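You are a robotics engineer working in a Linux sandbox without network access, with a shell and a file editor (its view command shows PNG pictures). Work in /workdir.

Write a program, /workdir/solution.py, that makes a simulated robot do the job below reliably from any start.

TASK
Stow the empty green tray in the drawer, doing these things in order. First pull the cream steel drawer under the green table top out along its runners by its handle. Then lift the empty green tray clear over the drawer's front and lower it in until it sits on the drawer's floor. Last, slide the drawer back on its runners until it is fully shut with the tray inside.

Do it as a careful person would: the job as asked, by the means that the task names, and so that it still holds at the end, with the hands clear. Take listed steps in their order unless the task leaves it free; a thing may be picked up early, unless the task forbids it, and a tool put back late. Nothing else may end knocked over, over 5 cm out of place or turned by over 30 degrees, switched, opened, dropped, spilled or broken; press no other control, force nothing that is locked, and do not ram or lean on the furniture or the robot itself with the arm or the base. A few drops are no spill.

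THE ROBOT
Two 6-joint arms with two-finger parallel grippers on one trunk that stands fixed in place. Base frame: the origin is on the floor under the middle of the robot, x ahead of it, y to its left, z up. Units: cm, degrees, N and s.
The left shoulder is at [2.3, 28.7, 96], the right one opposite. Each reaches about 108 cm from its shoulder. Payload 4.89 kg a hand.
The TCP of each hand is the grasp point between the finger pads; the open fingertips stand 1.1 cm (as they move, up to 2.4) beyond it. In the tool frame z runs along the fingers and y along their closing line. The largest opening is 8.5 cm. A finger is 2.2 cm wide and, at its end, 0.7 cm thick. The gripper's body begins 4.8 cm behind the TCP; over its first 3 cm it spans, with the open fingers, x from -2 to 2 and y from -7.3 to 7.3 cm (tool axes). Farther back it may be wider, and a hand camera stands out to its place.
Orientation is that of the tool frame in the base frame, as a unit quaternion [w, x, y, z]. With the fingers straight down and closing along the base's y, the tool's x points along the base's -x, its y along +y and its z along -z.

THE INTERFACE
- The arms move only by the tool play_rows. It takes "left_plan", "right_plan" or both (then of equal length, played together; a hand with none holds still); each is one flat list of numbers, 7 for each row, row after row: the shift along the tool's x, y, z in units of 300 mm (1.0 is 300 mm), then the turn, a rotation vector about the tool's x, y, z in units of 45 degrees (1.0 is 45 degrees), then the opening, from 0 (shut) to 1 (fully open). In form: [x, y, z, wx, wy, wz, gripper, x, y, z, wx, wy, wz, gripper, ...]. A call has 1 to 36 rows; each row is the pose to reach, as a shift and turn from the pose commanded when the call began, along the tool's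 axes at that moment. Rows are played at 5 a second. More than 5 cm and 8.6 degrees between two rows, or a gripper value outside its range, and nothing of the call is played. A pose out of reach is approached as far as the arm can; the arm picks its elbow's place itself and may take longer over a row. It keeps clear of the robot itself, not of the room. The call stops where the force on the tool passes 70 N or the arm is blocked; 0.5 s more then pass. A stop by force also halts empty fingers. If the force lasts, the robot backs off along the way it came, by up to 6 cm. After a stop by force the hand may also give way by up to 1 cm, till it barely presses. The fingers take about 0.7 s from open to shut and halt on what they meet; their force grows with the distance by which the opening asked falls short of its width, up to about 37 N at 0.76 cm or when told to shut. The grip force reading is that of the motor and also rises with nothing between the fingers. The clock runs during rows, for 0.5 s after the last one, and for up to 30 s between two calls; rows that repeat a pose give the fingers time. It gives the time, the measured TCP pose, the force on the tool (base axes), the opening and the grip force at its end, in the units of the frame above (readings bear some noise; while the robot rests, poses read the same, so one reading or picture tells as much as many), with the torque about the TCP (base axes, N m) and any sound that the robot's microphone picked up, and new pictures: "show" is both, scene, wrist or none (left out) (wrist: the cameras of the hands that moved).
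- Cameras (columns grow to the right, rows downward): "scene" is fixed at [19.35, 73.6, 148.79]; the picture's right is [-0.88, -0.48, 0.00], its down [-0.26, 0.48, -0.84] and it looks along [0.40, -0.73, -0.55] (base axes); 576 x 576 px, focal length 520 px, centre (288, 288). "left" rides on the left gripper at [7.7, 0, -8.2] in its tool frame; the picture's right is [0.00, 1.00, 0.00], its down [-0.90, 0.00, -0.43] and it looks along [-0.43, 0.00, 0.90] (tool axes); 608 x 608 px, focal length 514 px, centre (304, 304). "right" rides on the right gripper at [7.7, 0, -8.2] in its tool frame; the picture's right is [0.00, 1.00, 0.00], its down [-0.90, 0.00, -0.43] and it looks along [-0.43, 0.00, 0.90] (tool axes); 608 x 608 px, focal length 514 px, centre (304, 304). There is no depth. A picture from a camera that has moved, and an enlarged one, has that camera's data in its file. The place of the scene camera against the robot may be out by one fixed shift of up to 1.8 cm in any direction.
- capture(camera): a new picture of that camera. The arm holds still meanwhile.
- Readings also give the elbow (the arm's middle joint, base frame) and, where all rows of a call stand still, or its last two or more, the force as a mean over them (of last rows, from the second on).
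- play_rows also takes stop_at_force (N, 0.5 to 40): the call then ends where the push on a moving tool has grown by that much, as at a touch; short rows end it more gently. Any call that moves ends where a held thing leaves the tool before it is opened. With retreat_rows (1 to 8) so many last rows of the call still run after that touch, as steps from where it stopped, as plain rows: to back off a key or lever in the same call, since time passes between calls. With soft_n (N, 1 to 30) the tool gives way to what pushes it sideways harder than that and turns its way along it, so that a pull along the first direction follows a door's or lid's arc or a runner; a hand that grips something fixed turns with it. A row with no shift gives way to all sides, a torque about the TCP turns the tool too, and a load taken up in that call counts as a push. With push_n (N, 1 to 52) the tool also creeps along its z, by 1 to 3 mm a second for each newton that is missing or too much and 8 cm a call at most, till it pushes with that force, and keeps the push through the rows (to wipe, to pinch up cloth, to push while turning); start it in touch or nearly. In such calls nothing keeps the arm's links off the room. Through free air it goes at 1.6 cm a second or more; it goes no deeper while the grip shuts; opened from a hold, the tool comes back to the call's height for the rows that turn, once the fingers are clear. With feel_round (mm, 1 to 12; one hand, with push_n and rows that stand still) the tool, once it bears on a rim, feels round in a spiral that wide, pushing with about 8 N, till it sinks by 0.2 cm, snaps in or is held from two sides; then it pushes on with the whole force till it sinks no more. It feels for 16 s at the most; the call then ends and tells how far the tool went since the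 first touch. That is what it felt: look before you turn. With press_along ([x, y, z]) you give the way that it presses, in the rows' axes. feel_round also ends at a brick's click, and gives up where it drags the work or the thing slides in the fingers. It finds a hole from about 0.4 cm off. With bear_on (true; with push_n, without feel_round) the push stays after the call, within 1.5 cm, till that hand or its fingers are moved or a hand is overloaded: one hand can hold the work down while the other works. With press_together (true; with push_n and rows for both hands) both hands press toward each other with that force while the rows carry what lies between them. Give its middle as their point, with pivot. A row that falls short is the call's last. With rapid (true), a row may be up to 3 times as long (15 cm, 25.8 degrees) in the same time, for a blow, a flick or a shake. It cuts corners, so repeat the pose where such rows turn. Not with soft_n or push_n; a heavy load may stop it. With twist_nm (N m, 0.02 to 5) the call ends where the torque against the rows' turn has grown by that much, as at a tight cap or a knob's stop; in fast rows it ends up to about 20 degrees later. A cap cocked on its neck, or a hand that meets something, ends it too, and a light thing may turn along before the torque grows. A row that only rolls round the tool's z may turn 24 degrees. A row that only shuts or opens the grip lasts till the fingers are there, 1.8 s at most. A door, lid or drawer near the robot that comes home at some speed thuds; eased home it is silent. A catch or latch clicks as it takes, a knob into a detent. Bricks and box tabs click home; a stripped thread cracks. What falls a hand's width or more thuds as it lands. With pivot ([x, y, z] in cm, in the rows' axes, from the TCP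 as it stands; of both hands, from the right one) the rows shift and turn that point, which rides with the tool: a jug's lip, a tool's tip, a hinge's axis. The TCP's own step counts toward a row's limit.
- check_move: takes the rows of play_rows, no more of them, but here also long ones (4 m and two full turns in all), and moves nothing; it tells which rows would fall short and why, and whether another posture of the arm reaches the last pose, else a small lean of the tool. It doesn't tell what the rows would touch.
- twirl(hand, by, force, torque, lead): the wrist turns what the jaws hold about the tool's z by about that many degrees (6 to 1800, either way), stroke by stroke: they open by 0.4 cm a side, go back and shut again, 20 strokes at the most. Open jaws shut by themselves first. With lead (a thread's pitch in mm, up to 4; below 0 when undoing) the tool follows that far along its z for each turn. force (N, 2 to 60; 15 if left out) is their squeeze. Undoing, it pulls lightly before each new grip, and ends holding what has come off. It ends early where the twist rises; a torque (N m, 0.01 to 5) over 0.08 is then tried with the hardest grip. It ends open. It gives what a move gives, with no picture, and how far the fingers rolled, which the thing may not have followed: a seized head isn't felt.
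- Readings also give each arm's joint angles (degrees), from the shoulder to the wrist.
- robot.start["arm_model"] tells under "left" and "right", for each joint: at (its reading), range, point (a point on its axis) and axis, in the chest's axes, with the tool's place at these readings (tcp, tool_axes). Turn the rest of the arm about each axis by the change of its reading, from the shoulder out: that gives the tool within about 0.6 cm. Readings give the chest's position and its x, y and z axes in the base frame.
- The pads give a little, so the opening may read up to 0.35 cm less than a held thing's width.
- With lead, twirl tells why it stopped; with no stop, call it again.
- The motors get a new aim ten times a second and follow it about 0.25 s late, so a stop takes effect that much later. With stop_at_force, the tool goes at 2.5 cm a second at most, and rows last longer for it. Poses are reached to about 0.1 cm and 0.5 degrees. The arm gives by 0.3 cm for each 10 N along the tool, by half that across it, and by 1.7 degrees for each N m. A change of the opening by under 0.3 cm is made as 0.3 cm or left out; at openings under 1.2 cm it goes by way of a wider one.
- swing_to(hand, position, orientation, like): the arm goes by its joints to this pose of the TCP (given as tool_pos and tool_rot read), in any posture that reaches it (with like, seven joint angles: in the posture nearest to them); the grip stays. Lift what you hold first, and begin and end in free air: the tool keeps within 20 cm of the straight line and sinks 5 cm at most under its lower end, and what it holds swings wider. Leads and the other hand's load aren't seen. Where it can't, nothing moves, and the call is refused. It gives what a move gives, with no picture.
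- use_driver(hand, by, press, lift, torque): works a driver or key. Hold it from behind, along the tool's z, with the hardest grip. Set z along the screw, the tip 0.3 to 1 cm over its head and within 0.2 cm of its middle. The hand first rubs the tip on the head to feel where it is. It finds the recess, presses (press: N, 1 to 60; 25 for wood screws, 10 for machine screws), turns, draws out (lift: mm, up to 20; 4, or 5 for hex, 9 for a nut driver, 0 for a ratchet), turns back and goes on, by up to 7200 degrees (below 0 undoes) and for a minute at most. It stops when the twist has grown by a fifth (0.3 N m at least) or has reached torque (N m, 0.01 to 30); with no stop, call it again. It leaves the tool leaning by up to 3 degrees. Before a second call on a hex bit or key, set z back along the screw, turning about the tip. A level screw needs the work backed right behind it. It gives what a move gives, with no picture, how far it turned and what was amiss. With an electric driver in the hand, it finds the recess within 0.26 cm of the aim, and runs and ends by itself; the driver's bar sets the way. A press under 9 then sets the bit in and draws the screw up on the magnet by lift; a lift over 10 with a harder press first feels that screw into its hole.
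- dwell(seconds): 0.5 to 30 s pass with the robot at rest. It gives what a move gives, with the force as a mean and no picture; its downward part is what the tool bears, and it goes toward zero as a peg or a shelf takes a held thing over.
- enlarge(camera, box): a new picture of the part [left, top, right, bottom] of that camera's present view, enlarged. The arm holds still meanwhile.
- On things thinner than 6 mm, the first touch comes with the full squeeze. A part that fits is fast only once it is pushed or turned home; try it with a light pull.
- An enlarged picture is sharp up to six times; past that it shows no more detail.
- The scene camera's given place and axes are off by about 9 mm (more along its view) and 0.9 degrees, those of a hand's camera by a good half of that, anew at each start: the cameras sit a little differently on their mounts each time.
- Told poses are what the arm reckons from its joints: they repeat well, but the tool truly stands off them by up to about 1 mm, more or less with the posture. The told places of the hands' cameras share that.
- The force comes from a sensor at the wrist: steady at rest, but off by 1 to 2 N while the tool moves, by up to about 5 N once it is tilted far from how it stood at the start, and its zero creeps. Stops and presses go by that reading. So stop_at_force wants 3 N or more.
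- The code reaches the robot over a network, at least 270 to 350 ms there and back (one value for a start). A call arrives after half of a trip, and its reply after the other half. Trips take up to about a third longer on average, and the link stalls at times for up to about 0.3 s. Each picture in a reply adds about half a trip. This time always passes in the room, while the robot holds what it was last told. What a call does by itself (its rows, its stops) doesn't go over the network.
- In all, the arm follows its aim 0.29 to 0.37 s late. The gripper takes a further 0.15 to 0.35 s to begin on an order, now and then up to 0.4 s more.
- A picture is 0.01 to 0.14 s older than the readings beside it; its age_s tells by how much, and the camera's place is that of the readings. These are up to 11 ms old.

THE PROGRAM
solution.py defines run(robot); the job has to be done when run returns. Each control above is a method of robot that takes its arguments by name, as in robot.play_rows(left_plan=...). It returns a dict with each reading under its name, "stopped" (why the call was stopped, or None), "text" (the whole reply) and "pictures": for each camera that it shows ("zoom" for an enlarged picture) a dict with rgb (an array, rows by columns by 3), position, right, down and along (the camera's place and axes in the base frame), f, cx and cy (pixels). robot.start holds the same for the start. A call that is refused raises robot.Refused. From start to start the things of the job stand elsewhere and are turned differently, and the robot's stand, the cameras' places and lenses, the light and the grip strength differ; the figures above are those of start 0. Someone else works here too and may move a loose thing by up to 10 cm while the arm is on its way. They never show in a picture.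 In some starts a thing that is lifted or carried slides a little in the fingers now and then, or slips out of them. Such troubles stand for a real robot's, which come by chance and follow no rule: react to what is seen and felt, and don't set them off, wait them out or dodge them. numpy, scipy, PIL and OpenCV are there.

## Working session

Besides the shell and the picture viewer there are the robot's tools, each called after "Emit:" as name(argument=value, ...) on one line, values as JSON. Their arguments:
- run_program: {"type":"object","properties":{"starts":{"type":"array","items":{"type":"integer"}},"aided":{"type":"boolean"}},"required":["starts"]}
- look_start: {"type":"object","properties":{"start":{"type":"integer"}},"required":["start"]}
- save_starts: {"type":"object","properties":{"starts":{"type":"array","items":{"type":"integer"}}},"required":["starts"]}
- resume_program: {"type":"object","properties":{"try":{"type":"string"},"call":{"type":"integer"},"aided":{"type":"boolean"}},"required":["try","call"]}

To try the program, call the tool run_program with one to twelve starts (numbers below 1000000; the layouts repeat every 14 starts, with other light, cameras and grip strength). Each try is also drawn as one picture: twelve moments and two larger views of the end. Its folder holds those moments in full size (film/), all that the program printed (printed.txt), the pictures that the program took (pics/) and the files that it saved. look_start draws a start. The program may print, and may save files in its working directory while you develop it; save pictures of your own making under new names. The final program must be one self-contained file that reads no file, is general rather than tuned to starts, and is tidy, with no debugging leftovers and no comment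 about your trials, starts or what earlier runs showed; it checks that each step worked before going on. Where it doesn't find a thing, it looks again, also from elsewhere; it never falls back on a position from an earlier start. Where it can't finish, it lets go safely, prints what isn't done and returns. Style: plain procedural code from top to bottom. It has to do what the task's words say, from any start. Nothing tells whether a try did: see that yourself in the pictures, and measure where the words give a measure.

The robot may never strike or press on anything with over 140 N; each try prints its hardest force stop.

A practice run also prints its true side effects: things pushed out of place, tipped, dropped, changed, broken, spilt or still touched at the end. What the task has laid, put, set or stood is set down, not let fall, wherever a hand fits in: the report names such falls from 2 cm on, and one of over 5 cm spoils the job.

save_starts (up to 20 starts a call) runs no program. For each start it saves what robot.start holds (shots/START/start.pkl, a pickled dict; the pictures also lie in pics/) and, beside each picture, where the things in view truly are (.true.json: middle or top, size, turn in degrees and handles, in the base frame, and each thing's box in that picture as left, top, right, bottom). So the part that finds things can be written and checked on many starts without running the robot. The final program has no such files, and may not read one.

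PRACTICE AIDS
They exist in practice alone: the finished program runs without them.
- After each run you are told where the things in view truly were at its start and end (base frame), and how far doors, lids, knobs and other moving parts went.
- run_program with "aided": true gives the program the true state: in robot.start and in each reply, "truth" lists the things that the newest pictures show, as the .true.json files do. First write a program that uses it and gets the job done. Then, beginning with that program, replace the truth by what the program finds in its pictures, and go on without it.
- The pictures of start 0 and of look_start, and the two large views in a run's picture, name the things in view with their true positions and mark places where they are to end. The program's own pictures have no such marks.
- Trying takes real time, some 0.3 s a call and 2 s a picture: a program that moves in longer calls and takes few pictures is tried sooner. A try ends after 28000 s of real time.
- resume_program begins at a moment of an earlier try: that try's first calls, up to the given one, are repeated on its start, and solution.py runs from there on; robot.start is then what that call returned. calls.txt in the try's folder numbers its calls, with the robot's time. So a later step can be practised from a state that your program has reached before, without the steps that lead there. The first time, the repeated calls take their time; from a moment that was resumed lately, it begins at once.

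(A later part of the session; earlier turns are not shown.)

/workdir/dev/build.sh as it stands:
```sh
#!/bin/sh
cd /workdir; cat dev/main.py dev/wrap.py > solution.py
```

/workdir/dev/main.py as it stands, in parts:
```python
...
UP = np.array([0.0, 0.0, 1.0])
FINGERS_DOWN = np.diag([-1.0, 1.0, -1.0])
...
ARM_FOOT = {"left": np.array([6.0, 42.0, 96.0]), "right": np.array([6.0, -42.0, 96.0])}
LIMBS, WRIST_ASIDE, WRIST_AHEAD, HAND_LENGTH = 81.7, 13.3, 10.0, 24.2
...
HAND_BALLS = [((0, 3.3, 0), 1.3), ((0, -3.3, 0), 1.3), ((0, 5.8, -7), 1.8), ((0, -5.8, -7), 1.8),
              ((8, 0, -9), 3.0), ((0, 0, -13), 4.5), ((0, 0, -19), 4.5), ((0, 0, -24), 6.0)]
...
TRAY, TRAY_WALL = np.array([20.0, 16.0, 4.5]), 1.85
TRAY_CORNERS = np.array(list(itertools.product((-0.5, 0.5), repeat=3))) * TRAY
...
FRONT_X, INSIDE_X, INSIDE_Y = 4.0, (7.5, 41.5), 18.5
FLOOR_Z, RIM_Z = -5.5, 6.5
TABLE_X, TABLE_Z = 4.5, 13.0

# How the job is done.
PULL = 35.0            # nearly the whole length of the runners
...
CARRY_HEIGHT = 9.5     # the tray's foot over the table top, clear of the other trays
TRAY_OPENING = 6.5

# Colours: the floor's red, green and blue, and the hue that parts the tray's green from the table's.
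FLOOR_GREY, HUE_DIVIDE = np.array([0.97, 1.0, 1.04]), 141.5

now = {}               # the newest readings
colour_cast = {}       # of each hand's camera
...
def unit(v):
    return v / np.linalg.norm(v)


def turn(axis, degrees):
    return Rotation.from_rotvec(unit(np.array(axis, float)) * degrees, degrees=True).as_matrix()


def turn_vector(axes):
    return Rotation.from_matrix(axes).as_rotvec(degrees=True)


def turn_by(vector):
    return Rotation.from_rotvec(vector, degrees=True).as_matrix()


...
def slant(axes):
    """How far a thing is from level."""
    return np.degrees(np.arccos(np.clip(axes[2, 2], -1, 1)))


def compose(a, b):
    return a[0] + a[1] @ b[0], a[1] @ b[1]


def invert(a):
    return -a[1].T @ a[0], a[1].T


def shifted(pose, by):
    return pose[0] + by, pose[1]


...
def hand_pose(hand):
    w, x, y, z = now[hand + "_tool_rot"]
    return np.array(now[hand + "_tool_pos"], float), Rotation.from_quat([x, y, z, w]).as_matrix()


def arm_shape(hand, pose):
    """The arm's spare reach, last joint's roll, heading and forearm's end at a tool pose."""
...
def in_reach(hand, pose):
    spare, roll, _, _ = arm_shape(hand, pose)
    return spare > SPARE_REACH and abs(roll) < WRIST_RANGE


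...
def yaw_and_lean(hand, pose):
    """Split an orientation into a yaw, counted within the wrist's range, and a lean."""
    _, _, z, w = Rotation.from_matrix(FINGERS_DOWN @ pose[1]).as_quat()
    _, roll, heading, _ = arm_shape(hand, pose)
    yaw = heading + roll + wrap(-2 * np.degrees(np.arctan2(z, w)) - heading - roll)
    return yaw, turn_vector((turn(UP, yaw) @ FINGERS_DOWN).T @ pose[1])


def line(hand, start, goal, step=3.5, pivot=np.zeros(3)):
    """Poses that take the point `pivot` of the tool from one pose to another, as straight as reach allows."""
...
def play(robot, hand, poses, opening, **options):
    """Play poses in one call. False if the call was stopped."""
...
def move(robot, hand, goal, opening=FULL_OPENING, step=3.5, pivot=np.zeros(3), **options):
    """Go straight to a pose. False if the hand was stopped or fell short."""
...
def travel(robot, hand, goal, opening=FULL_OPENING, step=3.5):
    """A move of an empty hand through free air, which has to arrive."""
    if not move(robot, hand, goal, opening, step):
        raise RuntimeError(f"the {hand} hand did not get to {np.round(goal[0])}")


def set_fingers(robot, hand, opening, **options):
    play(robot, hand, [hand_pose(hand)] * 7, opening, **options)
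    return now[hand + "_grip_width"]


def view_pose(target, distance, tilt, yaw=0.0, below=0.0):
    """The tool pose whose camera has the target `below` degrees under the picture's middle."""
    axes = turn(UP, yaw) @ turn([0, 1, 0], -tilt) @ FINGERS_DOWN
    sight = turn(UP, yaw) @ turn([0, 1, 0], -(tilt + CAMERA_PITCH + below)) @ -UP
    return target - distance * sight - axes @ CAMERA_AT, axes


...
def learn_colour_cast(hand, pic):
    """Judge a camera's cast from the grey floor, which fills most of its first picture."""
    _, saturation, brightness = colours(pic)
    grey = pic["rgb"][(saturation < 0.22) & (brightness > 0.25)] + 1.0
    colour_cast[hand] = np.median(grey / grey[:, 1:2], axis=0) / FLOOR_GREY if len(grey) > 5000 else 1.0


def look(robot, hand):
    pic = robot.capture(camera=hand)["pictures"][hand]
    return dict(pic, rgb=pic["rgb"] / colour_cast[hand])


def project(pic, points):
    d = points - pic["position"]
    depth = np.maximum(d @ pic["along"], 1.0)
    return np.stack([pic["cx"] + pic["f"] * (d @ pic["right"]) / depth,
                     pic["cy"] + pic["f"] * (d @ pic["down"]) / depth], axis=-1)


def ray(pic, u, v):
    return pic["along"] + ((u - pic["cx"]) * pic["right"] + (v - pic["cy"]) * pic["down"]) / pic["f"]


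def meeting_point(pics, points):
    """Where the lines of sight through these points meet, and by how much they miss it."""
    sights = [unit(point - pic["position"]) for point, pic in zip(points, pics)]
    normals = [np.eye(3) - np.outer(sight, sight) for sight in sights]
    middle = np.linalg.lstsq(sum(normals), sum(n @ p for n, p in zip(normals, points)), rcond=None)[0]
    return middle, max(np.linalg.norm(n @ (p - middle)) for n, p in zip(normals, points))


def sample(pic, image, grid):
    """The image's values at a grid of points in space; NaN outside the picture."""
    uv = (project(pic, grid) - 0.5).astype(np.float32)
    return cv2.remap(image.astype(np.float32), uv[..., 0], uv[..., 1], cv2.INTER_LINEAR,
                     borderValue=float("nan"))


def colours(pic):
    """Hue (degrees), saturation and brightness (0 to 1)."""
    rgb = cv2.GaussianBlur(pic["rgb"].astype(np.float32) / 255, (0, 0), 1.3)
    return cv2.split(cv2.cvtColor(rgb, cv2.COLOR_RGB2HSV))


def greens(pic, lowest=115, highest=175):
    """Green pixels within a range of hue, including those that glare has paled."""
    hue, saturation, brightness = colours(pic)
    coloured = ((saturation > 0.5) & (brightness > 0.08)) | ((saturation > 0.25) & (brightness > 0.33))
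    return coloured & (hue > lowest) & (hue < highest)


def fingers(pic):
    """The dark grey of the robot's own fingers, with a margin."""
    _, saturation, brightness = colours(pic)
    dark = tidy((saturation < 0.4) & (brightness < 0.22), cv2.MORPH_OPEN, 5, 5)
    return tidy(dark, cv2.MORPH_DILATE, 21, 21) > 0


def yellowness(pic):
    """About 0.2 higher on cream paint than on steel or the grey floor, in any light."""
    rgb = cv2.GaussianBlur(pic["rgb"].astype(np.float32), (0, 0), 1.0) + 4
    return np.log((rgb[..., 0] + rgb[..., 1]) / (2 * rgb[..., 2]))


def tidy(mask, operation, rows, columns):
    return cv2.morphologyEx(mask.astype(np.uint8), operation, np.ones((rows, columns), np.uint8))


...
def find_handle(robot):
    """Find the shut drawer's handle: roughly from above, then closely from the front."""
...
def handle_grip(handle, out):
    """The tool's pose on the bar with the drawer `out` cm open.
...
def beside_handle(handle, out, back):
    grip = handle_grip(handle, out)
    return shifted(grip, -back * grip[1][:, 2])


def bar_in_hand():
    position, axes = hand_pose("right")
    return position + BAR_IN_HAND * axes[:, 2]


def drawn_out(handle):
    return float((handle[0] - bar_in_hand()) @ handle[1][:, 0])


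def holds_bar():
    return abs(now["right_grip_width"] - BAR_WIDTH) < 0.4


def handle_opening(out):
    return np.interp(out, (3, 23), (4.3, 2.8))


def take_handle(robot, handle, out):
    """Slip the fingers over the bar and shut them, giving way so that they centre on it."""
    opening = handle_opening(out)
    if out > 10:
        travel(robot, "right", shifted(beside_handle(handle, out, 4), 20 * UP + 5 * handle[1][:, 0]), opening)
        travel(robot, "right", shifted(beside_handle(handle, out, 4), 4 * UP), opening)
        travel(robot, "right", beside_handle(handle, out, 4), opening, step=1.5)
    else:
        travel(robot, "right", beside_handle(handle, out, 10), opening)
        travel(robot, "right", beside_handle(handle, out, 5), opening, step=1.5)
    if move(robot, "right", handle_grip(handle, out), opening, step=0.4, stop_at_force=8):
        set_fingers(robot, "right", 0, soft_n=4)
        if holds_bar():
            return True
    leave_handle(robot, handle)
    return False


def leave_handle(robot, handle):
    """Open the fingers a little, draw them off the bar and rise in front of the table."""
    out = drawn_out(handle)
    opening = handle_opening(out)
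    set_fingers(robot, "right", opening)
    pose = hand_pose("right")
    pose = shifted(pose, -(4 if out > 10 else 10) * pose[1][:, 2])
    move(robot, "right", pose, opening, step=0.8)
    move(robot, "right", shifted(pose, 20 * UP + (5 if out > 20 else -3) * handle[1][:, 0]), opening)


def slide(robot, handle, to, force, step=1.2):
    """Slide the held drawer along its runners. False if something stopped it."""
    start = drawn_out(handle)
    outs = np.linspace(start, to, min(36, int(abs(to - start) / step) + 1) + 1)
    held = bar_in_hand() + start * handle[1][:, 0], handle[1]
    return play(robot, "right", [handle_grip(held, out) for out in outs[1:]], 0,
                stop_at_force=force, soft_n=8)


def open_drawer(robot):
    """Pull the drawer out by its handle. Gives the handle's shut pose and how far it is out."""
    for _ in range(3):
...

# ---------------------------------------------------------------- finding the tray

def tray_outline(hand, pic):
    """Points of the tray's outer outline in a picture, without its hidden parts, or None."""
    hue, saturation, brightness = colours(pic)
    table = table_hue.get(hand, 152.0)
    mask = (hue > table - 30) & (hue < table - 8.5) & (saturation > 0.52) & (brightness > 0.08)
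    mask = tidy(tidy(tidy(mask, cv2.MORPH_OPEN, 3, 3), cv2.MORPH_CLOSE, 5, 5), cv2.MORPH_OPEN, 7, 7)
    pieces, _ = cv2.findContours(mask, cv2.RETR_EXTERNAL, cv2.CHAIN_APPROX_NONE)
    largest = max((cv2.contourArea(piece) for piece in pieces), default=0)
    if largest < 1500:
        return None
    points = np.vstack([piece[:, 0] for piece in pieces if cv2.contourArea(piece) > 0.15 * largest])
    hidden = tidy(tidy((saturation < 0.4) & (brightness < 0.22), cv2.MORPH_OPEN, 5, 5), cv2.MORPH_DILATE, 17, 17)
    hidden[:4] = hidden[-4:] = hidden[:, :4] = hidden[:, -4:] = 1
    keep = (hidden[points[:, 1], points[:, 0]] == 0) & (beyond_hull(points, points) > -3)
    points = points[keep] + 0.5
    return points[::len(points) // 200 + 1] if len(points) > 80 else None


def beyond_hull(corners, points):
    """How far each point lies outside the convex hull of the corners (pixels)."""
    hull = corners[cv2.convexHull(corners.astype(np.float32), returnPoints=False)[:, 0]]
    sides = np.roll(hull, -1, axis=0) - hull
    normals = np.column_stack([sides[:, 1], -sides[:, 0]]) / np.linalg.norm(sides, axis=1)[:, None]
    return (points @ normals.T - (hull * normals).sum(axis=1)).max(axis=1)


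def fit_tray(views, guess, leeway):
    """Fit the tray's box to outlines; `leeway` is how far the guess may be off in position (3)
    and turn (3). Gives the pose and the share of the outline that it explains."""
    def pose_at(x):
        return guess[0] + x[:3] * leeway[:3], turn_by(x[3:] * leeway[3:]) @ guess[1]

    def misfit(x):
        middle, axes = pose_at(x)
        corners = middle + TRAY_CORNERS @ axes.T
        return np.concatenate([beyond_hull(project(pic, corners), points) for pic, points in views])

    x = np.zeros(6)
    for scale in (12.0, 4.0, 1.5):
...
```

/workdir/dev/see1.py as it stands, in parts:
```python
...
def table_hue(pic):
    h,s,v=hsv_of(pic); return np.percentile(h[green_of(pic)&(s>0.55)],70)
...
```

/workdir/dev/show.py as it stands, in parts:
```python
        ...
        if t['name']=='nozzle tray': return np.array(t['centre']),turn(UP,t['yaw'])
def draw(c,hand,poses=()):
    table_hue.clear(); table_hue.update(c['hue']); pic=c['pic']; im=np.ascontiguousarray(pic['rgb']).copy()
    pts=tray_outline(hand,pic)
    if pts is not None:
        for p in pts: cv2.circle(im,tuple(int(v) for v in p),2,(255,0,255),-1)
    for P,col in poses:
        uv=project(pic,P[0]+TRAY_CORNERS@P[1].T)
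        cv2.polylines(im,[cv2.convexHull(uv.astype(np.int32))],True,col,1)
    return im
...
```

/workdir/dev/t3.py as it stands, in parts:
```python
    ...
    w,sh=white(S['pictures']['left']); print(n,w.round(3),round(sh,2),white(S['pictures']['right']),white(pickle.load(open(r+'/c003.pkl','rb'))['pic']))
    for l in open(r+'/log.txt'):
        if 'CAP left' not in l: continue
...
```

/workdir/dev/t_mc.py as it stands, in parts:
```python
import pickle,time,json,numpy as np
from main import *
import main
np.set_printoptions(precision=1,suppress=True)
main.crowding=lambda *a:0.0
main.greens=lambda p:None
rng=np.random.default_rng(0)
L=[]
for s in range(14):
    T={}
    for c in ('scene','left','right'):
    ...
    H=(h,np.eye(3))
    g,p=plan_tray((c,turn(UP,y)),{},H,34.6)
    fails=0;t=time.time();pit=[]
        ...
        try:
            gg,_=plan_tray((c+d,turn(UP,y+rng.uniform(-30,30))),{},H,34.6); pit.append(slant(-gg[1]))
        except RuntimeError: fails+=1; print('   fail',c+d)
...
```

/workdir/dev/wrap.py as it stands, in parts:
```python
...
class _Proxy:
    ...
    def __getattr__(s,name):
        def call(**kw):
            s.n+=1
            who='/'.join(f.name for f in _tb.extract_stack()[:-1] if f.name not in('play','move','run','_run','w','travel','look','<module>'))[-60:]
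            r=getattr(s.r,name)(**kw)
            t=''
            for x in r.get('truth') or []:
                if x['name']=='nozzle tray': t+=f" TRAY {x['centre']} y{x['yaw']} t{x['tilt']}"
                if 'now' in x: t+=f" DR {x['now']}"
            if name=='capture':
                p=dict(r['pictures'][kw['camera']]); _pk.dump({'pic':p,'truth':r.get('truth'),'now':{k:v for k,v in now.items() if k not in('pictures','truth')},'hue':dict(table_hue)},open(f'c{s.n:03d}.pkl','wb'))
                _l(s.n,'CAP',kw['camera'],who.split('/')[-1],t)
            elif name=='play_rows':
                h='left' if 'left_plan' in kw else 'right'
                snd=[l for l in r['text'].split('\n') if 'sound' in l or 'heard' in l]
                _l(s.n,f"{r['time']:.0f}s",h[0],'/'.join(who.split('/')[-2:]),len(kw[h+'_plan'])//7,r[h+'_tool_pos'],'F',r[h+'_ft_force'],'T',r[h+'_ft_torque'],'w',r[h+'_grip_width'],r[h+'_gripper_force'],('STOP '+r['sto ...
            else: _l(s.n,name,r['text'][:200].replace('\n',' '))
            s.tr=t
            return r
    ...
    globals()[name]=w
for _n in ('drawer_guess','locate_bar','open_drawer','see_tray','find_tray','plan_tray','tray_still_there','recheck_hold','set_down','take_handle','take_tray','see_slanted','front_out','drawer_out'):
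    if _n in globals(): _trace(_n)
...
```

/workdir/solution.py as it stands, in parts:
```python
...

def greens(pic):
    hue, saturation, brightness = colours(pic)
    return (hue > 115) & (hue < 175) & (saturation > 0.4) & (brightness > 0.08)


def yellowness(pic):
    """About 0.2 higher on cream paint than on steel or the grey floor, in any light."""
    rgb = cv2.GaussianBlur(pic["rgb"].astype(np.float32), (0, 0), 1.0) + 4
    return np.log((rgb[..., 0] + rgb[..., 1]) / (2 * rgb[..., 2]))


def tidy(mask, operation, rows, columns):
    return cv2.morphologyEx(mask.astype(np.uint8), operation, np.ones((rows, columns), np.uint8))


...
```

```bash
cd /workdir/dev; python - <<'E'
s=open('main.py').read()
def rep(a,b,new):
    global s
    i=s.index(a); j=s.index(b,i) if b else len(s)
    s=s[:i]+new+s[j:]
s=s.replace('''# Colours: the floor's red, green and blue, and the hue that parts the tray's green from the table's.
FLOOR_GREY, HUE_DIVIDE = np.array([0.97, 1.0, 1.04]), 141.5

''','')
s=s.replace("# How the job is done.","FLOOR_GREY = np.array([0.97, 1.0, 1.04])\n\n# How the job is done.")
rep('def greens(','def fingers(','''def greens(pic):
    """Green pixels, including those that glare has paled."""
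    hue, saturation, brightness = colours(pic)
    coloured = ((saturation > 0.5) & (brightness > 0.08)) | ((saturation > 0.25) & (brightness > 0.33))
    return coloured & (hue > 118) & (hue < 175)


def tray_greens(pic):
    """The tray's green is yellower than the table's."""
    hue, saturation, _ = colours(pic)
    return greens(pic) & (hue < 138 + 6 * saturation)


''')

rep('def take_handle(','# ---------------------------------------------------------------- finding the tray','''def take_handle(robot, handle, out):
    """Slip the fingers over the bar and shut them, giving way so that they centre on it."""
    opening = handle_opening(out)
    if out > 10:
        travel(robot, "right", shifted(beside_handle(handle, out, 4), 20 * UP + 5 * handle[1][:, 0]), opening)
        travel(robot, "right", shifted(beside_handle(handle, out, 4), 4 * UP), opening)
        travel(robot, "right", beside_handle(handle, out, 4), opening, step=1.5)
    else:
        travel(robot, "right", beside_handle(handle, out, 10), opening)
        travel(robot, "right", beside_handle(handle, out, 5), opening, step=1.5)
    if move(robot, "right", handle_grip(handle, out), opening, step=0.4, stop_at_force=8):
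        set_fingers(robot, "right", 0, soft_n=4)
        if holds_bar():
            return True
    leave_handle(robot, handle)
    return False


def leave_handle(robot, handle):
    """Open the fingers a little, draw them off the bar and rise in front of the table."""
    out = drawn_out(handle)
    opening = handle_opening(out)
    set_fingers(robot, "right", opening)
    pose = hand_pose("right")
    pose = shifted(pose, -(4 if out > 10 else 10) * pose[1][:, 2])
    move(robot, "right", pose, opening, step=0.8)
    move(robot, "right", shifted(pose, 20 * UP + (5 if out > 20 else -3) * handle[1][:, 0]), opening)


def slide(robot, handle, to, force, step=1.2):
    """Slide the held drawer along its runners. False if something stopped it."""
    start = drawn_out(handle)
    outs = np.linspace(start, to, min(36, int(abs(to - start) / step) + 1) + 1)
    held = bar_in_hand() + start * handle[1][:, 0], handle[1]
    return play(robot, "right", [handle_grip(held, out) for out in outs[1:]], 0,
                stop_at_force=force, soft_n=8)


def slide_to(robot, handle, to):
    """Slide the held drawer, with a second try where it sticks. Gives how far out it then is."""
    for _ in range(2):
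        if holds_bar() and abs(drawn_out(handle) - to) > 2:
            slide(robot, handle, to, 40)
    return drawn_out(handle)


def open_drawer(robot):
    """Pull the drawer out by its handle. Gives the handle's shut pose and how far it is out."""
    for _ in range(3):
        handle = find_handle(robot)
        if take_handle(robot, handle, 0.0):
            break
    else:
        raise RuntimeError("the handle could not be gripped")
    handle = bar_in_hand(), handle[1]
    out = slide_to(robot, handle, PULL)
    if not holds_bar() or out < PULL - 7:
        raise RuntimeError(f"the drawer came out by {out:.0f} cm only")
    inward = unit((handle[0] - bar_in_hand()) * [1, 1, 0])
    handle = handle[0], np.column_stack([inward, np.cross(UP, inward), UP])
    leave_handle(robot, handle)
    return handle, out


def see_drawer_out(robot, handle, out):
    """Watch the open drawer from its right. Gives how far out the rim of its front is seen."""
    middle = locate(handle, (24.0 - out, 0, TABLE_Z))
    travel(robot, "right", view_pose(middle, 62, 22, turn_vector(handle[1])[2] + 90, below=-3))
    pic = look(robot, "right")
    outs, aside = np.meshgrid(np.arange(15, 42, 0.1), np.arange(-14, 15, 2.0))
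    rim = locate(handle, np.dstack([FRONT_X - outs, aside, np.full_like(outs, RIM_Z)]))
    cream = np.clip(np.nan_to_num(np.median(sample(pic, yellowness(pic), rim), axis=0)), 0, 0.12) - 0.06
    return outs[0, np.cumsum(cream).argmax()]


def shut_drawer(robot, handle, out):
    """Slide the drawer in, and ease it home till it bears against its stop where it began."""
    for offset in (0.0, 1.2, -1.2, 0.0):
        if not take_handle(robot, handle, out + offset):
            continue
        out = slide_to(robot, handle, 1.5)
        for force in (12, 20, 30):
            if out > 3.5 or not holds_bar():
                break
            bears = not slide(robot, handle, -1.5, force, step=0.15)
            out = drawn_out(handle)
            if bears and holds_bar() and out < 0.3:
                leave_handle(robot, handle)
                return
        leave_handle(robot, handle)
    raise RuntimeError(f"the drawer is still {out:.1f} cm open")


''')
s=s.replace('''def shifted(pose, by):
    return pose[0] + by, pose[1]
''','''def locate(frame, points):
    """Points given in a frame, in the frame's parent."""
    return frame[0] + np.asarray(points) @ frame[1].T


def shifted(pose, by):
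    return pose[0] + by, pose[1]


def at_height(pose, height):
    return shifted(pose, (height - pose[0][2]) * UP)
''')

rep('# ---------------------------------------------------------------- finding the tray',None,'''# ---------------------------------------------------------------- finding the tray

def tray_outline(pic):
    """Points of the tray's outer outline in a picture, without its hidden parts, or None."""
    mask = tidy(tidy(tidy(tray_greens(pic), cv2.MORPH_OPEN, 3, 3), cv2.MORPH_CLOSE, 5, 5), cv2.MORPH_OPEN, 7, 7)
    pieces, _ = cv2.findContours(mask, cv2.RETR_EXTERNAL, cv2.CHAIN_APPROX_NONE)
    largest = max((cv2.contourArea(piece) for piece in pieces), default=0)
    if largest < 1500:
        return None
    points = np.vstack([piece[:, 0] for piece in pieces if cv2.contourArea(piece) > 0.15 * largest])
    hidden = fingers(pic)
    hidden[:4] = hidden[-4:] = hidden[:, :4] = hidden[:, -4:] = True
    points = points[~hidden[points[:, 1], points[:, 0]] & (beyond_hull(points, points) > -3)] + 0.5
    return points[::len(points) // 150 + 1] if len(points) > 80 else None


def beyond_hull(corners, points):
    """How far each point lies outside the convex hull of the corners (pixels)."""
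    hull = corners[cv2.convexHull(corners.astype(np.float32), returnPoints=False)[:, 0]]
    sides = np.roll(hull, -1, axis=0) - hull
    normals = np.column_stack([sides[:, 1], -sides[:, 0]]) / np.linalg.norm(sides, axis=1)[:, None]
    return (points @ normals.T - (hull * normals).sum(axis=1)).max(axis=1)


def fit_tray(views, guess, leeway):
    """Fit the tray's box to outlines; `leeway` is how far the guess may be off in position (3)
    and turn (3). Gives the pose and the share of the outlines that it explains."""
    def pose_at(x):
        return guess[0] + x[:3] * leeway[:3], turn_by(x[3:] * leeway[3:]) @ guess[1]

    def misfit(x):
        corners = locate(pose_at(x), TRAY_CORNERS)
        return np.concatenate([beyond_hull(project(pic, corners), points) for pic, points in views])

    x = np.zeros(6)
    for scale in (None, 8.0, 3.0):
        weight = 1 / np.sqrt(1 + (misfit(x) / scale) ** 2) if scale else 1.0
        x = least_squares(lambda x: np.r_[weight * misfit(x), 5 * x], x, max_nfev=20).x
    return pose_at(x), float(np.mean(abs(misfit(x)) < 3))


def tray_from_views(views):
    """The tray's pose from two outlines, and how well it fits: level if that explains them."""
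    pics = [pic for pic, _ in views]
    middle, _ = meeting_point(pics, [pic["position"] + ray(pic, *(points.min(axis=0) + points.max(axis=0)) / 2)
                                     for pic, points in views])
    yaws = [turn(UP, yaw) for yaw in range(0, 180, 30)]
    leans = [np.eye(3)] + [turn(axis, angle) for axis in np.eye(3)[:2] for angle in (30, -30, 70, -70)]
    level = max((fit_tray(views, (middle, yaw), np.array([10, 10, 10, 0, 0, 90])) for yaw in yaws),
                key=lambda fit: fit[1])
    guesses = [level[0]] + [(middle, yaw @ lean) for yaw in yaws for lean in leans if level[1] < 0.85]
    (middle, axes), share = max((fit_tray(views, guess, np.array([10, 10, 10, 60, 60, 60])) for guess in guesses),
                                key=lambda fit: fit[1])
    axes = axes if axes[2, 2] > 0 else axes @ turn([1, 0, 0], 180)
    return level if slant(axes) < 6 or share < level[1] + 0.03 else ((middle, axes), share)


def support_height(handle, middle):
    """The height of what a tray with this middle would stand on: the table or the drawer's floor."""
    x, _, z = locate(invert(handle), middle)
    return handle[0][2] + (TABLE_Z if x > TABLE_X and z > RIM_Z else FLOOR_Z)


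def stands_flat(tray, handle):
    return slant(tray[1]) < 6 and abs(tray[0][2] - TRAY[2] / 2 - support_height(handle, tray[0])) < 2


def stands_in_drawer(tray, handle, out):
    x, y, z = locate(invert(handle), tray[0])
    return stands_flat(tray, handle) and z < 0 and abs(y) < INSIDE_Y and INSIDE_X[0] < x + out < INSIDE_X[1]


def look_down(robot, handle, spot, roll):
    """A picture of a spot from above, leaning by `roll` to one side, with the tray's outline in it."""
    yaw = np.degrees(np.arctan2(*(spot - ARM_FOOT["left"])[1::-1])) + 10
    sideways = turn(turn(UP, yaw)[:, 0], roll)
    for tilt in range(0, 45, 5):
        view = compose((spot, sideways), view_pose(np.zeros(3), 42, tilt, yaw, below=-5))
        view = at_height(view, max(view[0][2], handle[0][2] + TABLE_Z + 15))
        if in_reach("left", view):
            break
    move(robot, "left", view)
    pic = look(robot, "left")
    return pic, tray_outline(pic)


def find_tray(robot, handle, out, near):
    """Look for the tray near a point, then over the table and the drawer. Gives its pose and a picture."""
    spots = locate(handle, [(22, 42, TABLE_Z), (22 - out, 0, 0), (18, 10, TABLE_Z), (24, 68, TABLE_Z),
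                            (-8, 30, 0), (22, 42, TABLE_Z)])
    for spot in spots if near is None else [near, *spots]:
        for _ in range(3):
            views = [look_down(robot, handle, spot, -12)]
            pic, points = views[0]
            if points is None:
                break
            sight = ray(pic, *(points.min(axis=0) + points.max(axis=0)) / 2)
            seen = pic["position"] + sight * (spot[2] - pic["position"][2]) / min(sight[2], -0.3)
            centred, spot = np.linalg.norm(seen - spot) < 7, seen
            if not centred:
                continue
            views.append(look_down(robot, handle, spot, 12))
            if views[1][1] is None:
                break
            tray, share = tray_from_views(views)
            if tray[0][2] < handle[0][2] + FLOOR_Z - 10:
                raise RuntimeError("the tray lies on the floor, out of reach")
            if share > 0.7 and stands_flat(tray, handle):
                return at_height(tray, support_height(handle, tray[0]) + TRAY[2] / 2), pic
            if share > 0.7:
                return tray, pic
    raise RuntimeError("the tray was not found")


# ---------------------------------------------------------------- planning the tray's way

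def wall_grips():
    """Grips on the tray's walls, as (awkwardness, tool pose in the tray's frame), best first."""
    grips = []
    for wall, side, pitch, share in itertools.product(
            range(4), (1, -1), (-52, -45, -37, -30, -20, -10, 0, 10, 20), (0, 0.5, -0.5, 1, -1)):
        outward = turn(UP, 90 * wall)[:, 0]
        along = side * np.cross(UP, outward)
        aside = share * (TRAY[1 - wall % 2] / 2 - TRAY_WALL - 1.9 - abs(pitch) / 30)
        axes = np.column_stack([along, np.cross(-UP, along), -UP]) @ turn([0, 1, 0], -pitch)
        position = (TRAY[wall % 2] - TRAY_WALL) / 2 * outward + aside * along + (3.5 - TRAY[2] / 2) * UP
        grips.append((abs(pitch) / 10 + abs(aside) + (wall % 2 == 0), (position, axes)))
    return sorted(grips, key=lambda grip: grip[0])


def hand_is_clear(pose, handle, out):
    """Whether the left hand and wrist keep off the table and the open drawer's walls and floor."""
    balls = [(locate(pose, middle), radius) for middle, radius in HAND_BALLS]
    for middle, radius in balls + [(arm_shape("left", pose)[3], 7.0)]:
        x, y, z = locate(invert(handle), middle)
        inside = min(x + out - INSIDE_X[0], INSIDE_Y - abs(y))
        to_wall = np.hypot(max(0, inside, -inside - 3.5), max(0, z - RIM_Z))
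        to_table = np.hypot(max(0, TABLE_X - x), max(0, z - TABLE_Z))
        if min(to_wall, to_table, z - FLOOR_Z) < radius + 0.7:
            return False
    return True


def crowding(pic, others, pose, handle):
    """The share of the table under the low parts of the left hand that other things take up."""
    ring = np.array([turn(UP, angle)[:, 0] for angle in range(0, 360, 30)])
    points = np.array([locate(pose, middle) + (radius + 1.5) * ring for middle, radius in HAND_BALLS[:5]])
    points[..., 2] = handle[0][2] + TABLE_Z
    on_table = locate(invert(handle), points)[..., 0] > TABLE_X + 3
    return np.mean(on_table & (sample(pic, others, points) > 0.5))


def carry_height(handle):
    return handle[0][2] + TABLE_Z + CARRY_HEIGHT + TRAY[2] / 2


def plan_place(tray, grip, handle, out):
    """The handiest square place in the drawer for a tray held by this grip, as (cost, pose)."""
    middle = np.array([(INSIDE_X[0] - out + TABLE_X) / 2, 0, FLOOR_Z + TRAY[2] / 2])
    yaw = yaw_and_lean("left", compose(tray, grip))[0]
    best = np.inf, None
    for quarter, leeway in itertools.product(range(4), (2.0, 5.0)):
        axes = turn(UP, 90 * quarter)
        away_from_wrist = -unit(axes @ locate(grip, (0, 0, -HAND_LENGTH)) * [1, 1, 0])
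        place = compose(handle, (middle + away_from_wrist * [2.0, leeway, 0], axes))
        lowered, over = compose(place, grip), compose(at_height(place, carry_height(handle)), grip)
        cost = abs(yaw_and_lean("left", lowered)[0] - yaw) / 90 + leeway / 4
        if (cost < best[0] and in_reach("left", over) and in_reach("left", lowered)
                and hand_is_clear(lowered, handle, out)):
            best = cost, place
    return best


def plan_tray(tray, pic, handle, out, missed):
    """Choose a grip, unlike those that missed, and a place in the drawer that it can reach."""
    others = tidy(~greens(pic) & ~fingers(pic), cv2.MORPH_OPEN, 15, 15)
    best = np.inf, None, None
    for cost, grip in wall_grips():
        if cost >= best[0]:
            break
        pick = compose(tray, grip)
        if not (in_reach("left", pick) and hand_is_clear(pick, handle, out)):
            continue
        place_cost, place = plan_place(tray, grip, handle, out)
        cost += place_cost + 40 * crowding(pic, others, pick, handle)
        cost += sum(5 for miss in missed if np.linalg.norm(miss[0] - tray[0]) < 1.5
                    and np.linalg.norm(miss[1] - pick[0]) < 6)
        if cost < best[0]:
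            best = cost, grip, place
    if best[1] is None:
        raise RuntimeError("the tray lies where the hand cannot take it")
    return best[1:]


# ---------------------------------------------------------------- moving the tray

def holds_tray():
    return abs(now["left_grip_width"] - TRAY_WALL) < 0.9


def tray_still_there(robot, tray):
    """Look closely. Gives the tray's refined pose, or None if it isn't where it was."""
    pic = look(robot, "left")
    points = tray_outline(pic)
    if points is None:
        return None
    seen, share = fit_tray([(pic, points)], tray, np.array([2, 2, 0.2, 0, 0, 5]))
    turned = turn_vector(seen[1] @ tray[1].T)[2]
    return seen if share > 0.6 and np.linalg.norm(seen[0] - tray[0]) < 2.5 and abs(turned) < 6 else None


def leave_tray(robot, handle, opening):
    """Open the fingers, draw them off the wall and rise to the carrying height."""
    if now["left_grip_width"] < opening - 0.5:
        set_fingers(robot, "left", opening)
    pose = hand_pose("left")
    pose = shifted(pose, 5 * unit(UP - pose[1][:, 2]))
    move(robot, "left", pose, opening, step=1.0)
    if pose[0][2] < carry_height(handle):
        move(robot, "left", at_height(pose, carry_height(handle)), opening)


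def take_tray(robot, tray, grip, handle):
    """Grip the tray by a wall, looking again on the way down. True if the fingers hold it."""
    backward = tray[1] @ unit(UP - grip[1][:, 2])
    hover = shifted(compose(tray, grip), 10 * backward)
    above = at_height(hover, max(hover[0][2], carry_height(handle) + 1))
    if not (move(robot, "left", above, TRAY_OPENING) and move(robot, "left", hover, TRAY_OPENING)):
        return False
    tray = tray_still_there(robot, tray)
    if tray is None:
        return False
    pick = compose(tray, grip)
    move(robot, "left", shifted(pick, 6 * backward), TRAY_OPENING, step=1.5)
    move(robot, "left", pick, TRAY_OPENING, step=0.4, stop_at_force=5)
    if np.linalg.norm(hand_pose("left")[0] - pick[0]) > 1.5 or tray_still_there(robot, tray) is None:
        return False
    set_fingers(robot, "left", 0)
    return holds_tray()


def held_tray(grip):
    return compose(hand_pose("left"), invert(grip))


def carry(robot, grip, goal, step, **options):
    """Bring the held tray to a pose. False if the hand was stopped or has lost it."""
    return move(robot, "left", compose(goal, grip), 0, step, invert(grip)[0], **options) and holds_tray()


def seen_grip(robot, grip):
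    """Look at the carried tray with the right hand's camera. Gives the grip as it now is."""
    pic = look(robot, "right")
    points = tray_outline(pic)
    if points is None:
        return grip
    seen, share = fit_tray([(pic, points)], held_tray(grip), np.array([3, 3, 3, 15, 15, 15]))
    shift, axes = compose(invert(held_tray(grip)), seen)
    if share > 0.8 and (np.linalg.norm(shift) > 3 or np.linalg.norm(turn_vector(axes)) > 8):
        return compose(invert(seen), hand_pose("left"))
    return grip


def set_down(robot, grip, place):
    """Lower the tray till its support bears it. False if it meets something higher up, or is lost."""
    if held_tray(grip)[0][2] > place[0][2] + 6 and not carry(robot, grip, shifted(place, 4 * UP), 2.5):
        return False
    carry(robot, grip, shifted(place, -2.5 * UP), 0.3, stop_at_force=12)
    return holds_tray() and -2.0 < held_tray(grip)[0][2] - place[0][2] < 3.0


def bring_tray(robot, grip, place, handle, out):
    """Lift the held tray, carry it over its place and set it down there. True if it was set down."""
    tray = held_tray(grip)
    inside = stands_in_drawer(tray, handle, out)
    height = place[0][2] + 3.5 if inside else carry_height(handle)
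    if not (carry(robot, grip, at_height(tray, height), 1.5) and carry(robot, grip, at_height(place, height), 3.5)):
        return False
    if not inside:
        seen = seen_grip(robot, grip)
        other = None if seen is grip else plan_place(held_tray(seen), seen, handle, out)[1]
        if other is not None:
            grip, place = seen, other
            if not carry(robot, grip, at_height(place, height), 2.5):
                return False
    return set_down(robot, grip, place)


def stow_tray(robot, handle, out):
    """Take the tray up, again if need be, until it has been set down and is seen in the drawer."""
    near, set_in, missed = None, False, []
    for _ in range(12):
        tray, pic = find_tray(robot, handle, out, near)
        if set_in and stands_in_drawer(tray, handle, out):
            return
        grip, place = plan_tray(tray, pic, handle, out, missed)
        near, set_in = tray[0], False
        if not take_tray(robot, tray, grip, handle):
            missed.append((tray[0], compose(tray, grip)[0]))
            leave_tray(robot, handle, TRAY_OPENING)
            continue
        set_in = bring_tray(robot, grip, place, handle, out)
        if holds_tray() and not set_in:
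            missed.append((tray[0], compose(tray, grip)[0]))
            put_back(robot, grip, tray, handle)
        near = held_tray(grip)[0]
        near[2] = support_height(handle, near) + TRAY[2] / 2
        leave_tray(robot, handle, 4.5)
    raise RuntimeError("the tray could not be set in the drawer")


def put_back(robot, grip, tray, handle):
    """Return a tray whose way was blocked to where it was taken from."""
    if np.linalg.norm((held_tray(grip)[0] - tray[0])[:2]) > 5:
        carry(robot, grip, at_height(held_tray(grip), carry_height(handle)), 1.5)
        carry(robot, grip, at_height(tray, carry_height(handle)), 2.5)
    if not set_down(robot, grip, tray) and holds_tray():
        raise RuntimeError("the tray's way is blocked")


# ---------------------------------------------------------------- the job

def let_go(robot):
    """Set down or release whatever the hands still hold, and draw them back."""
    if holds_tray():
        move(robot, "left", shifted(hand_pose("left"), -35 * UP), 0, step=0.5, stop_at_force=8)
    for hand, holds, opening in (("left", holds_tray(), 4.5), ("right", holds_bar(), 3.0)):
        if holds:
            set_fingers(robot, hand, opening)
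            pose = hand_pose(hand)
            move(robot, hand, shifted(pose, -6 * pose[1][:, 2]), opening, step=0.8)


def run(robot):
    now.update(robot.start)
    for hand in ("left", "right"):
        learn_colour_cast(hand, robot.start["pictures"][hand])
    to_do = ["open the drawer", "set the tray in it", "shut the drawer"]
    try:
        travel(robot, "left", LEFT_REST)
        handle, out = open_drawer(robot)
        seen_out = see_drawer_out(robot, handle, out)
        if abs(seen_out - out) > 4:
            raise RuntimeError("the drawer is not seen to be open")
        to_do.pop(0)

        stow_tray(robot, handle, out)
        to_do.pop(0)

        travel(robot, "left", LEFT_REST)
        shut_drawer(robot, handle, out + see_drawer_out(robot, handle, out) - seen_out)
        print("Done: the tray is in the drawer and the drawer is shut.")
    except (RuntimeError, robot.Refused) as trouble:
        print(f"Not done: {', '.join(to_do)} ({trouble}).")
        let_go(robot)
''')
s=s.replace("TRAY_OPENING = 6.5\n","TRAY_OPENING = 6.5\nLEFT_REST = np.array([55.0, 32.0, 112.0]), FINGERS_DOWN\n")
open('main.py','w').write(s)

w=open('wrap.py').read()
w=w.replace("'hue':dict(table_hue)","'cast':dict(colour_cast)")
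w=w.replace("('drawer_guess','locate_bar','open_drawer','see_tray','find_tray','plan_tray','tray_still_there','recheck_hold','set_down','take_handle','take_tray','see_slanted','front_out','drawer_out')","('drawer_guess','locate_bar','open_drawer','tray_from_views','plan_tray','tray_still_there','seen_grip','set_down','take_handle','take_tray','see_drawer_out','bottom_up')")
open('wrap.py','w').write(w)
w=open('show.py').read()
w=w.replace("table_hue.clear(); table_hue.update(c['hue']); pic=c['pic']; im=np.ascontiguousarray(pic['rgb']).copy()","im=np.ascontiguousarray(c['pic']['rgb']).copy(); pic=bal(c,hand)").replace("tray_outline(hand,pic)","tray_outline(pic)")
w=w.replace("def draw(","def bal(c,hand): return dict(c['pic'],rgb=c['pic']['rgb']/c['cast'][hand])\ndef draw(")
open('show.py','w').write(w)
E
sed -i 's/main.greens=lambda p:None/main.greens=main.fingers=lambda p:np.zeros((20,20),bool)/; s/{},H,34.6)/{},H,34.6,[])/' t_mc.py; python t_mc.py; python -m pyflakes main.py 2>&1 | head
```

```text
0 [ 67.5 -21.   67. ] [92.1 22.8 82.2] 62.0 grip [0.  7.1 1.2] 0 [ 58.2 -21.   63.8] 90 fails 0 maxpitch 10 0.03
1 [ 67.5 -21.   67. ] [87.4 22.8 82.2] -80.0 grip [0.  7.1 1.2] 0 [ 54.2 -21.   63.8] -90 fails 0 maxpitch 0 0.03
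   fail [110.4  28.8  82.2]
   fail [111.9  17.8  82.2]
   fail [112.9  23.1  82.2]
   fail [112.8  21.   82.2]
   fail [108.8  30.2  82.2]
   fail [110.6  15.8  82.2]
   fail [106.1  12.7  82.2]
   fail [112.6  24.7  82.2]
2 [ 77.5 -21.   67. ] [102.9  22.2  82.2] -118.0 grip [-0.  -7.1  1.2] 10 [ 67.9 -20.   63.8] -90 fails 8 maxpitch 37 0.04
   fail [113.3  12.3  82.2]
   fail [111.1   7.9  82.2]
   fail [113.2  11.9  82.2]
   fail [113.1  17.1  82.2]
   fail [113.5  15.   82.2]
   fail [112.9  10.9  82.2]
3 [ 77.5 -26.   67. ] [103.5  14.4  82.2] 38.0 grip [0.  7.1 1.2] 20 [ 67.7 -27.3  63.8] 0 fails 6 maxpitch 45 0.04
   fail [103.5   8.2  82.2]
   fail [105.1  10.5  82.2]
4 [ 72.5 -26.   67. ] [96.2 15.  82.2] -121.0 grip [-0.  -7.1  1.2] 0 [ 63.2 -26.   63.8] -90 fails 2 maxpitch 37 0.04
5 [ 72.5 -16.   67. ] [96.1 25.  82.2] 144.0 grip [0.  7.1 1.2] 0 [ 61.2 -14.   63.8] 180 fails 0 maxpitch 37 0.03
6 [ 77.5 -21.   67. ] [97.9 17.8 82.2] 11.0 grip [-9.1  0.   1.2] 0 [ 68.2 -21.   63.8] 0 fails 0 maxpitch 30 0.03
7 [ 72.5 -21.   67. ] [94.2 15.9 82.2] -155.0 grip [-0.  -7.1  1.2] 0 [ 61.2 -23.   63.8] 180 fails 0 maxpitch 30 0.03
8 [ 72.5 -26.   67. ] [98.1 17.8 82.2] 45.0 grip [0.  7.1 1.2] 0 [ 63.2 -26.   63.8] 90 fails 0 maxpitch 30 0.03
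   fail [106.3   8.6  82.2]
9 [ 77.5 -21.   67. ] [100.3  16.6  82.2] -37.0 grip [-9.1  0.   1.2] 0 [ 68.2 -21.   63.8] 0 fails 1 maxpitch 52 0.03
   fail [107.3  14.2  82.2]
   fail [107.5  15.6  82.2]
   fail [107.5  15.8  82.2]
10 [ 77.5 -26.   67. ] [97.6 16.8 82.2] -115.0 grip [-0.  -7.1  1.2] 0 [ 68.2 -26.   63.8] -90 fails 3 maxpitch 30 0.03
11 [ 67.5 -26.   67. ] [87.9 11.7 82.2] 52.0 grip [0.  7.1 1.2] 0 [ 58.2 -26.   63.8] 90 fails 0 maxpitch 10 0.03
   fail [107.   24.3  82.2]
   fail [106.3  13.4  82.2]
12 [ 72.5 -21.   67. ] [98.3 19.4 82.2] -116.0 grip [-0.  -7.1  1.2] 0 [ 63.2 -21.   63.8] -90 fails 2 maxpitch 30 0.03
13 [ 72.5 -26.   67. ] [96.3 15.3 82.2] 82.0 grip [0.  7.1 1.2] 0 [ 63.2 -26.   63.8] 90 fails 0 maxpitch 45 0.03
python3.13: No module named pyflakes
```

```bash
cd /workdir/dev; python - <<'E'
s=open('main.py').read()
def rep(a,b,new):
    global s
    i=s.index(a); j=s.index(b,i) if b else len(s)
    s=s[:i]+new+s[j:]
rep('def wall_grips(','def hand_is_clear(','''def wall_grips():
    """Grips on the tray's walls, best first, as (awkwardness, reach, grip).

    Both are tool poses in the tray's frame: `reach` before the fingers shut and `grip` after.
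    They differ where the hand leans outward to reach a far tray, which then tips into line.
    """
    grips = []
    for wall, side, pitch, share, lean in itertools.product(
            range(4), (1, -1), (-45, -37, -30, -20, -10, 0, 10, 20), (0, 0.5, -0.5, 1, -1), (0, 10, 20)):
        outward = turn(UP, 90 * wall)[:, 0]
        along = side * np.cross(UP, outward)
        aside = share * (TRAY[1 - wall % 2] / 2 - TRAY_WALL - 1.9 - abs(pitch) / 30)
        axes = np.column_stack([along, np.cross(-UP, along), -UP]) @ turn([0, 1, 0], -pitch)
        position = (TRAY[wall % 2] - TRAY_WALL) / 2 * outward + aside * along + (3.5 - TRAY[2] / 2) * UP
        grips.append((abs(pitch) / 10 + abs(aside) + (wall % 2 == 0) + lean / 2,
                      (position, turn(side * along, lean) @ axes), (position, axes)))
    return sorted(grips, key=lambda grip: grip[0])


''')
s=s.replace('''    best = np.inf, None, None
    for cost, grip in wall_grips():
        if cost >= best[0]:
            break
        pick = compose(tray, grip)''','''    best = np.inf, None
    for cost, reach, grip in wall_grips():
        if cost >= best[0]:
            break
        pick = compose(tray, reach)''')
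s=s.replace("best = cost, grip, place\n","best = cost, reach, grip, place\n")
s=s.replace('''def take_tray(robot, tray, grip, handle):''','''def take_tray(robot, tray, reach, handle):''')
i=s.index('def take_tray'); j=s.index('def held_tray')
s=s[:i]+s[i:j].replace('UP - grip[1]','UP - reach[1]').replace('compose(tray, grip)','compose(tray, reach)')+s[j:]
s=s.replace("        grip, place = plan_tray(","        reach, grip, place = plan_tray(").replace("take_tray(robot, tray, grip, handle)","take_tray(robot, tray, reach, handle)")
open('main.py','w').write(s)
E
sed -i 's/g,p=plan_tray/g,_,p=plan_tray/; s/gg,_=plan/gg,_,_=plan/' t_mc.py; python t_mc.py
```

```text
0 [ 67.5 -21.   67. ] [92.1 22.8 82.2] 62.0 grip [0.  7.1 1.2] 0 [ 58.2 -21.   63.8] 90 fails 0 maxpitch 10 0.08
1 [ 67.5 -21.   67. ] [87.4 22.8 82.2] -80.0 grip [0.  7.1 1.2] 0 [ 54.2 -21.   63.8] -90 fails 0 maxpitch 0 0.08
   fail [111.9  17.8  82.2]
   fail [112.9  23.1  82.2]
   fail [112.8  21.   82.2]
   fail [110.6  15.8  82.2]
   fail [112.6  24.7  82.2]
2 [ 77.5 -21.   67. ] [102.9  22.2  82.2] -118.0 grip [-0.  -7.1  1.2] 10 [ 67.9 -20.   63.8] -90 fails 5 maxpitch 37 0.1
3 [ 77.5 -26.   67. ] [103.5  14.4  82.2] 38.0 grip [0.  7.1 1.2] 20 [ 67.7 -27.3  63.8] 0 fails 0 maxpitch 45 0.1
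4 [ 72.5 -26.   67. ] [96.2 15.  82.2] -121.0 grip [-0.  -7.1  1.2] 0 [ 63.2 -26.   63.8] -90 fails 0 maxpitch 37 0.09
5 [ 72.5 -16.   67. ] [96.1 25.  82.2] 144.0 grip [0.  7.1 1.2] 0 [ 61.2 -14.   63.8] 180 fails 0 maxpitch 37 0.08
6 [ 77.5 -21.   67. ] [97.9 17.8 82.2] 11.0 grip [-9.1  0.   1.2] 0 [ 68.2 -21.   63.8] 0 fails 0 maxpitch 30 0.08
7 [ 72.5 -21.   67. ] [94.2 15.9 82.2] -155.0 grip [-0.  -7.1  1.2] 0 [ 61.2 -23.   63.8] 180 fails 0 maxpitch 30 0.08
8 [ 72.5 -26.   67. ] [98.1 17.8 82.2] 45.0 grip [0.  7.1 1.2] 0 [ 63.2 -26.   63.8] 90 fails 0 maxpitch 30 0.08
9 [ 77.5 -21.   67. ] [100.3  16.6  82.2] -37.0 grip [-9.1  0.   1.2] 0 [ 68.2 -21.   63.8] 0 fails 0 maxpitch 45 0.09
10 [ 77.5 -26.   67. ] [97.6 16.8 82.2] -115.0 grip [-0.  -7.1  1.2] 0 [ 68.2 -26.   63.8] -90 fails 0 maxpitch 30 0.08
11 [ 67.5 -26.   67. ] [87.9 11.7 82.2] 52.0 grip [0.  7.1 1.2] 0 [ 58.2 -26.   63.8] 90 fails 0 maxpitch 10 0.08
12 [ 72.5 -21.   67. ] [98.3 19.4 82.2] -116.0 grip [-0.  -7.1  1.2] 0 [ 63.2 -21.   63.8] -90 fails 0 maxpitch 31 0.08
13 [ 72.5 -26.   67. ] [96.3 15.3 82.2] 82.0 grip [0.  7.1 1.2] 0 [ 63.2 -26.   63.8] 90 fails 0 maxpitch 45 0.08
```

```bash
cd /workdir/dev; cat > t2.py <<'E'
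import numpy as np,main
from main import *
np.set_printoptions(precision=1,suppress=True)
H=(np.array([77.5,-21,67]),np.eye(3)); G=wall_grips()
for y in (8,15,25):
  row=[]
  for yaw in range(0,180,15):
    for x in np.arange(118,90,-1.0):
        tray=(np.array([x,y,82.25]),turn(UP,yaw))
        ok=[(a,r,g) for a,r,g in G if in_reach('left',compose(tray,r)) and hand_is_clear(compose(tray,r),H,34.6)]
        if any(plan_place(tray,g,H,34.6)[1] is not None for a,r,g in ok): break
    row.append(int(x))
  print(y,row)
E
python t2.py
```

```text
8 [113, 114, 113, 111, 107, 106, 109, 112, 114, 114, 112, 108]
15 [115, 116, 115, 113, 110, 108, 110, 113, 116, 116, 115, 112]
25 [113, 118, 118, 116, 114, 111, 111, 115, 117, 118, 117, 115]
```

```bash
cd /workdir; sh dev/build.sh; cat > dev/sm.py <<'E'
import sys,re,glob,numpy as np
# one-line digest per run: sm.py 009
for r in sorted(glob.glob(f'/workdir/runs/{sys.argv[1]}_*'),key=lambda r:int(r.split('start')[1])):
    L=open(r+'/log.txt').read().split('\n'); ev=[]; T=''; mx=0
    for l in L:
        m=re.search(r'TRAY (\[.*?\] y\S+ t\S+)',l)
        if m: T=m.group(1)
        m=re.search(r' F (\[.*?\])',l)
        if m: mx=max(mx,np.linalg.norm(eval(m.group(1))))
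        n=l.split(' ')[0]
        if 'held thing left' in l: ev.append(f'{n}:SLIP {T}')
        elif 'STOP' in l and 'as much as was asked' not in l: ev.append(f'{n}:'+l[l.index('STOP'):][:90])
        elif 'STOP' in l and 'set_down' not in l and 'shut_drawer/slide' not in l: ev.append(f'{n}:touch '+l.split(' ')[3])
        if 'DROP' in l: ev.append(l)
        if 'tray_still_there None' in l: ev.append('moved?')
        if re.search('(take_tray|set_down|take_handle) False',l): ev.append(l.split()[1]+'-')
        if 'see_drawer_out' in l and '->' in l: ev.append('out '+l.split()[-1])
        if 'open_drawer (' in l: ev.append('felt '+l.split()[-1][:-1])
        if 'tray_from_views' in l and '->' in l:
            sh=float(l.split()[-1][:-1])
            if sh<0.9: ev.append(f'share {sh}')
        if 'sound' in l or 'heard' in l: ev.append(n+':snd')
    print(r.split('start')[1],f'Fmax {mx:.0f}','; '.join(ev),'|',open(r+'/printed.txt').read().strip()[-110:].replace('Done: the tray is in the drawer and the drawer is shut.','ok'))
E
```

```text
(no output)
```

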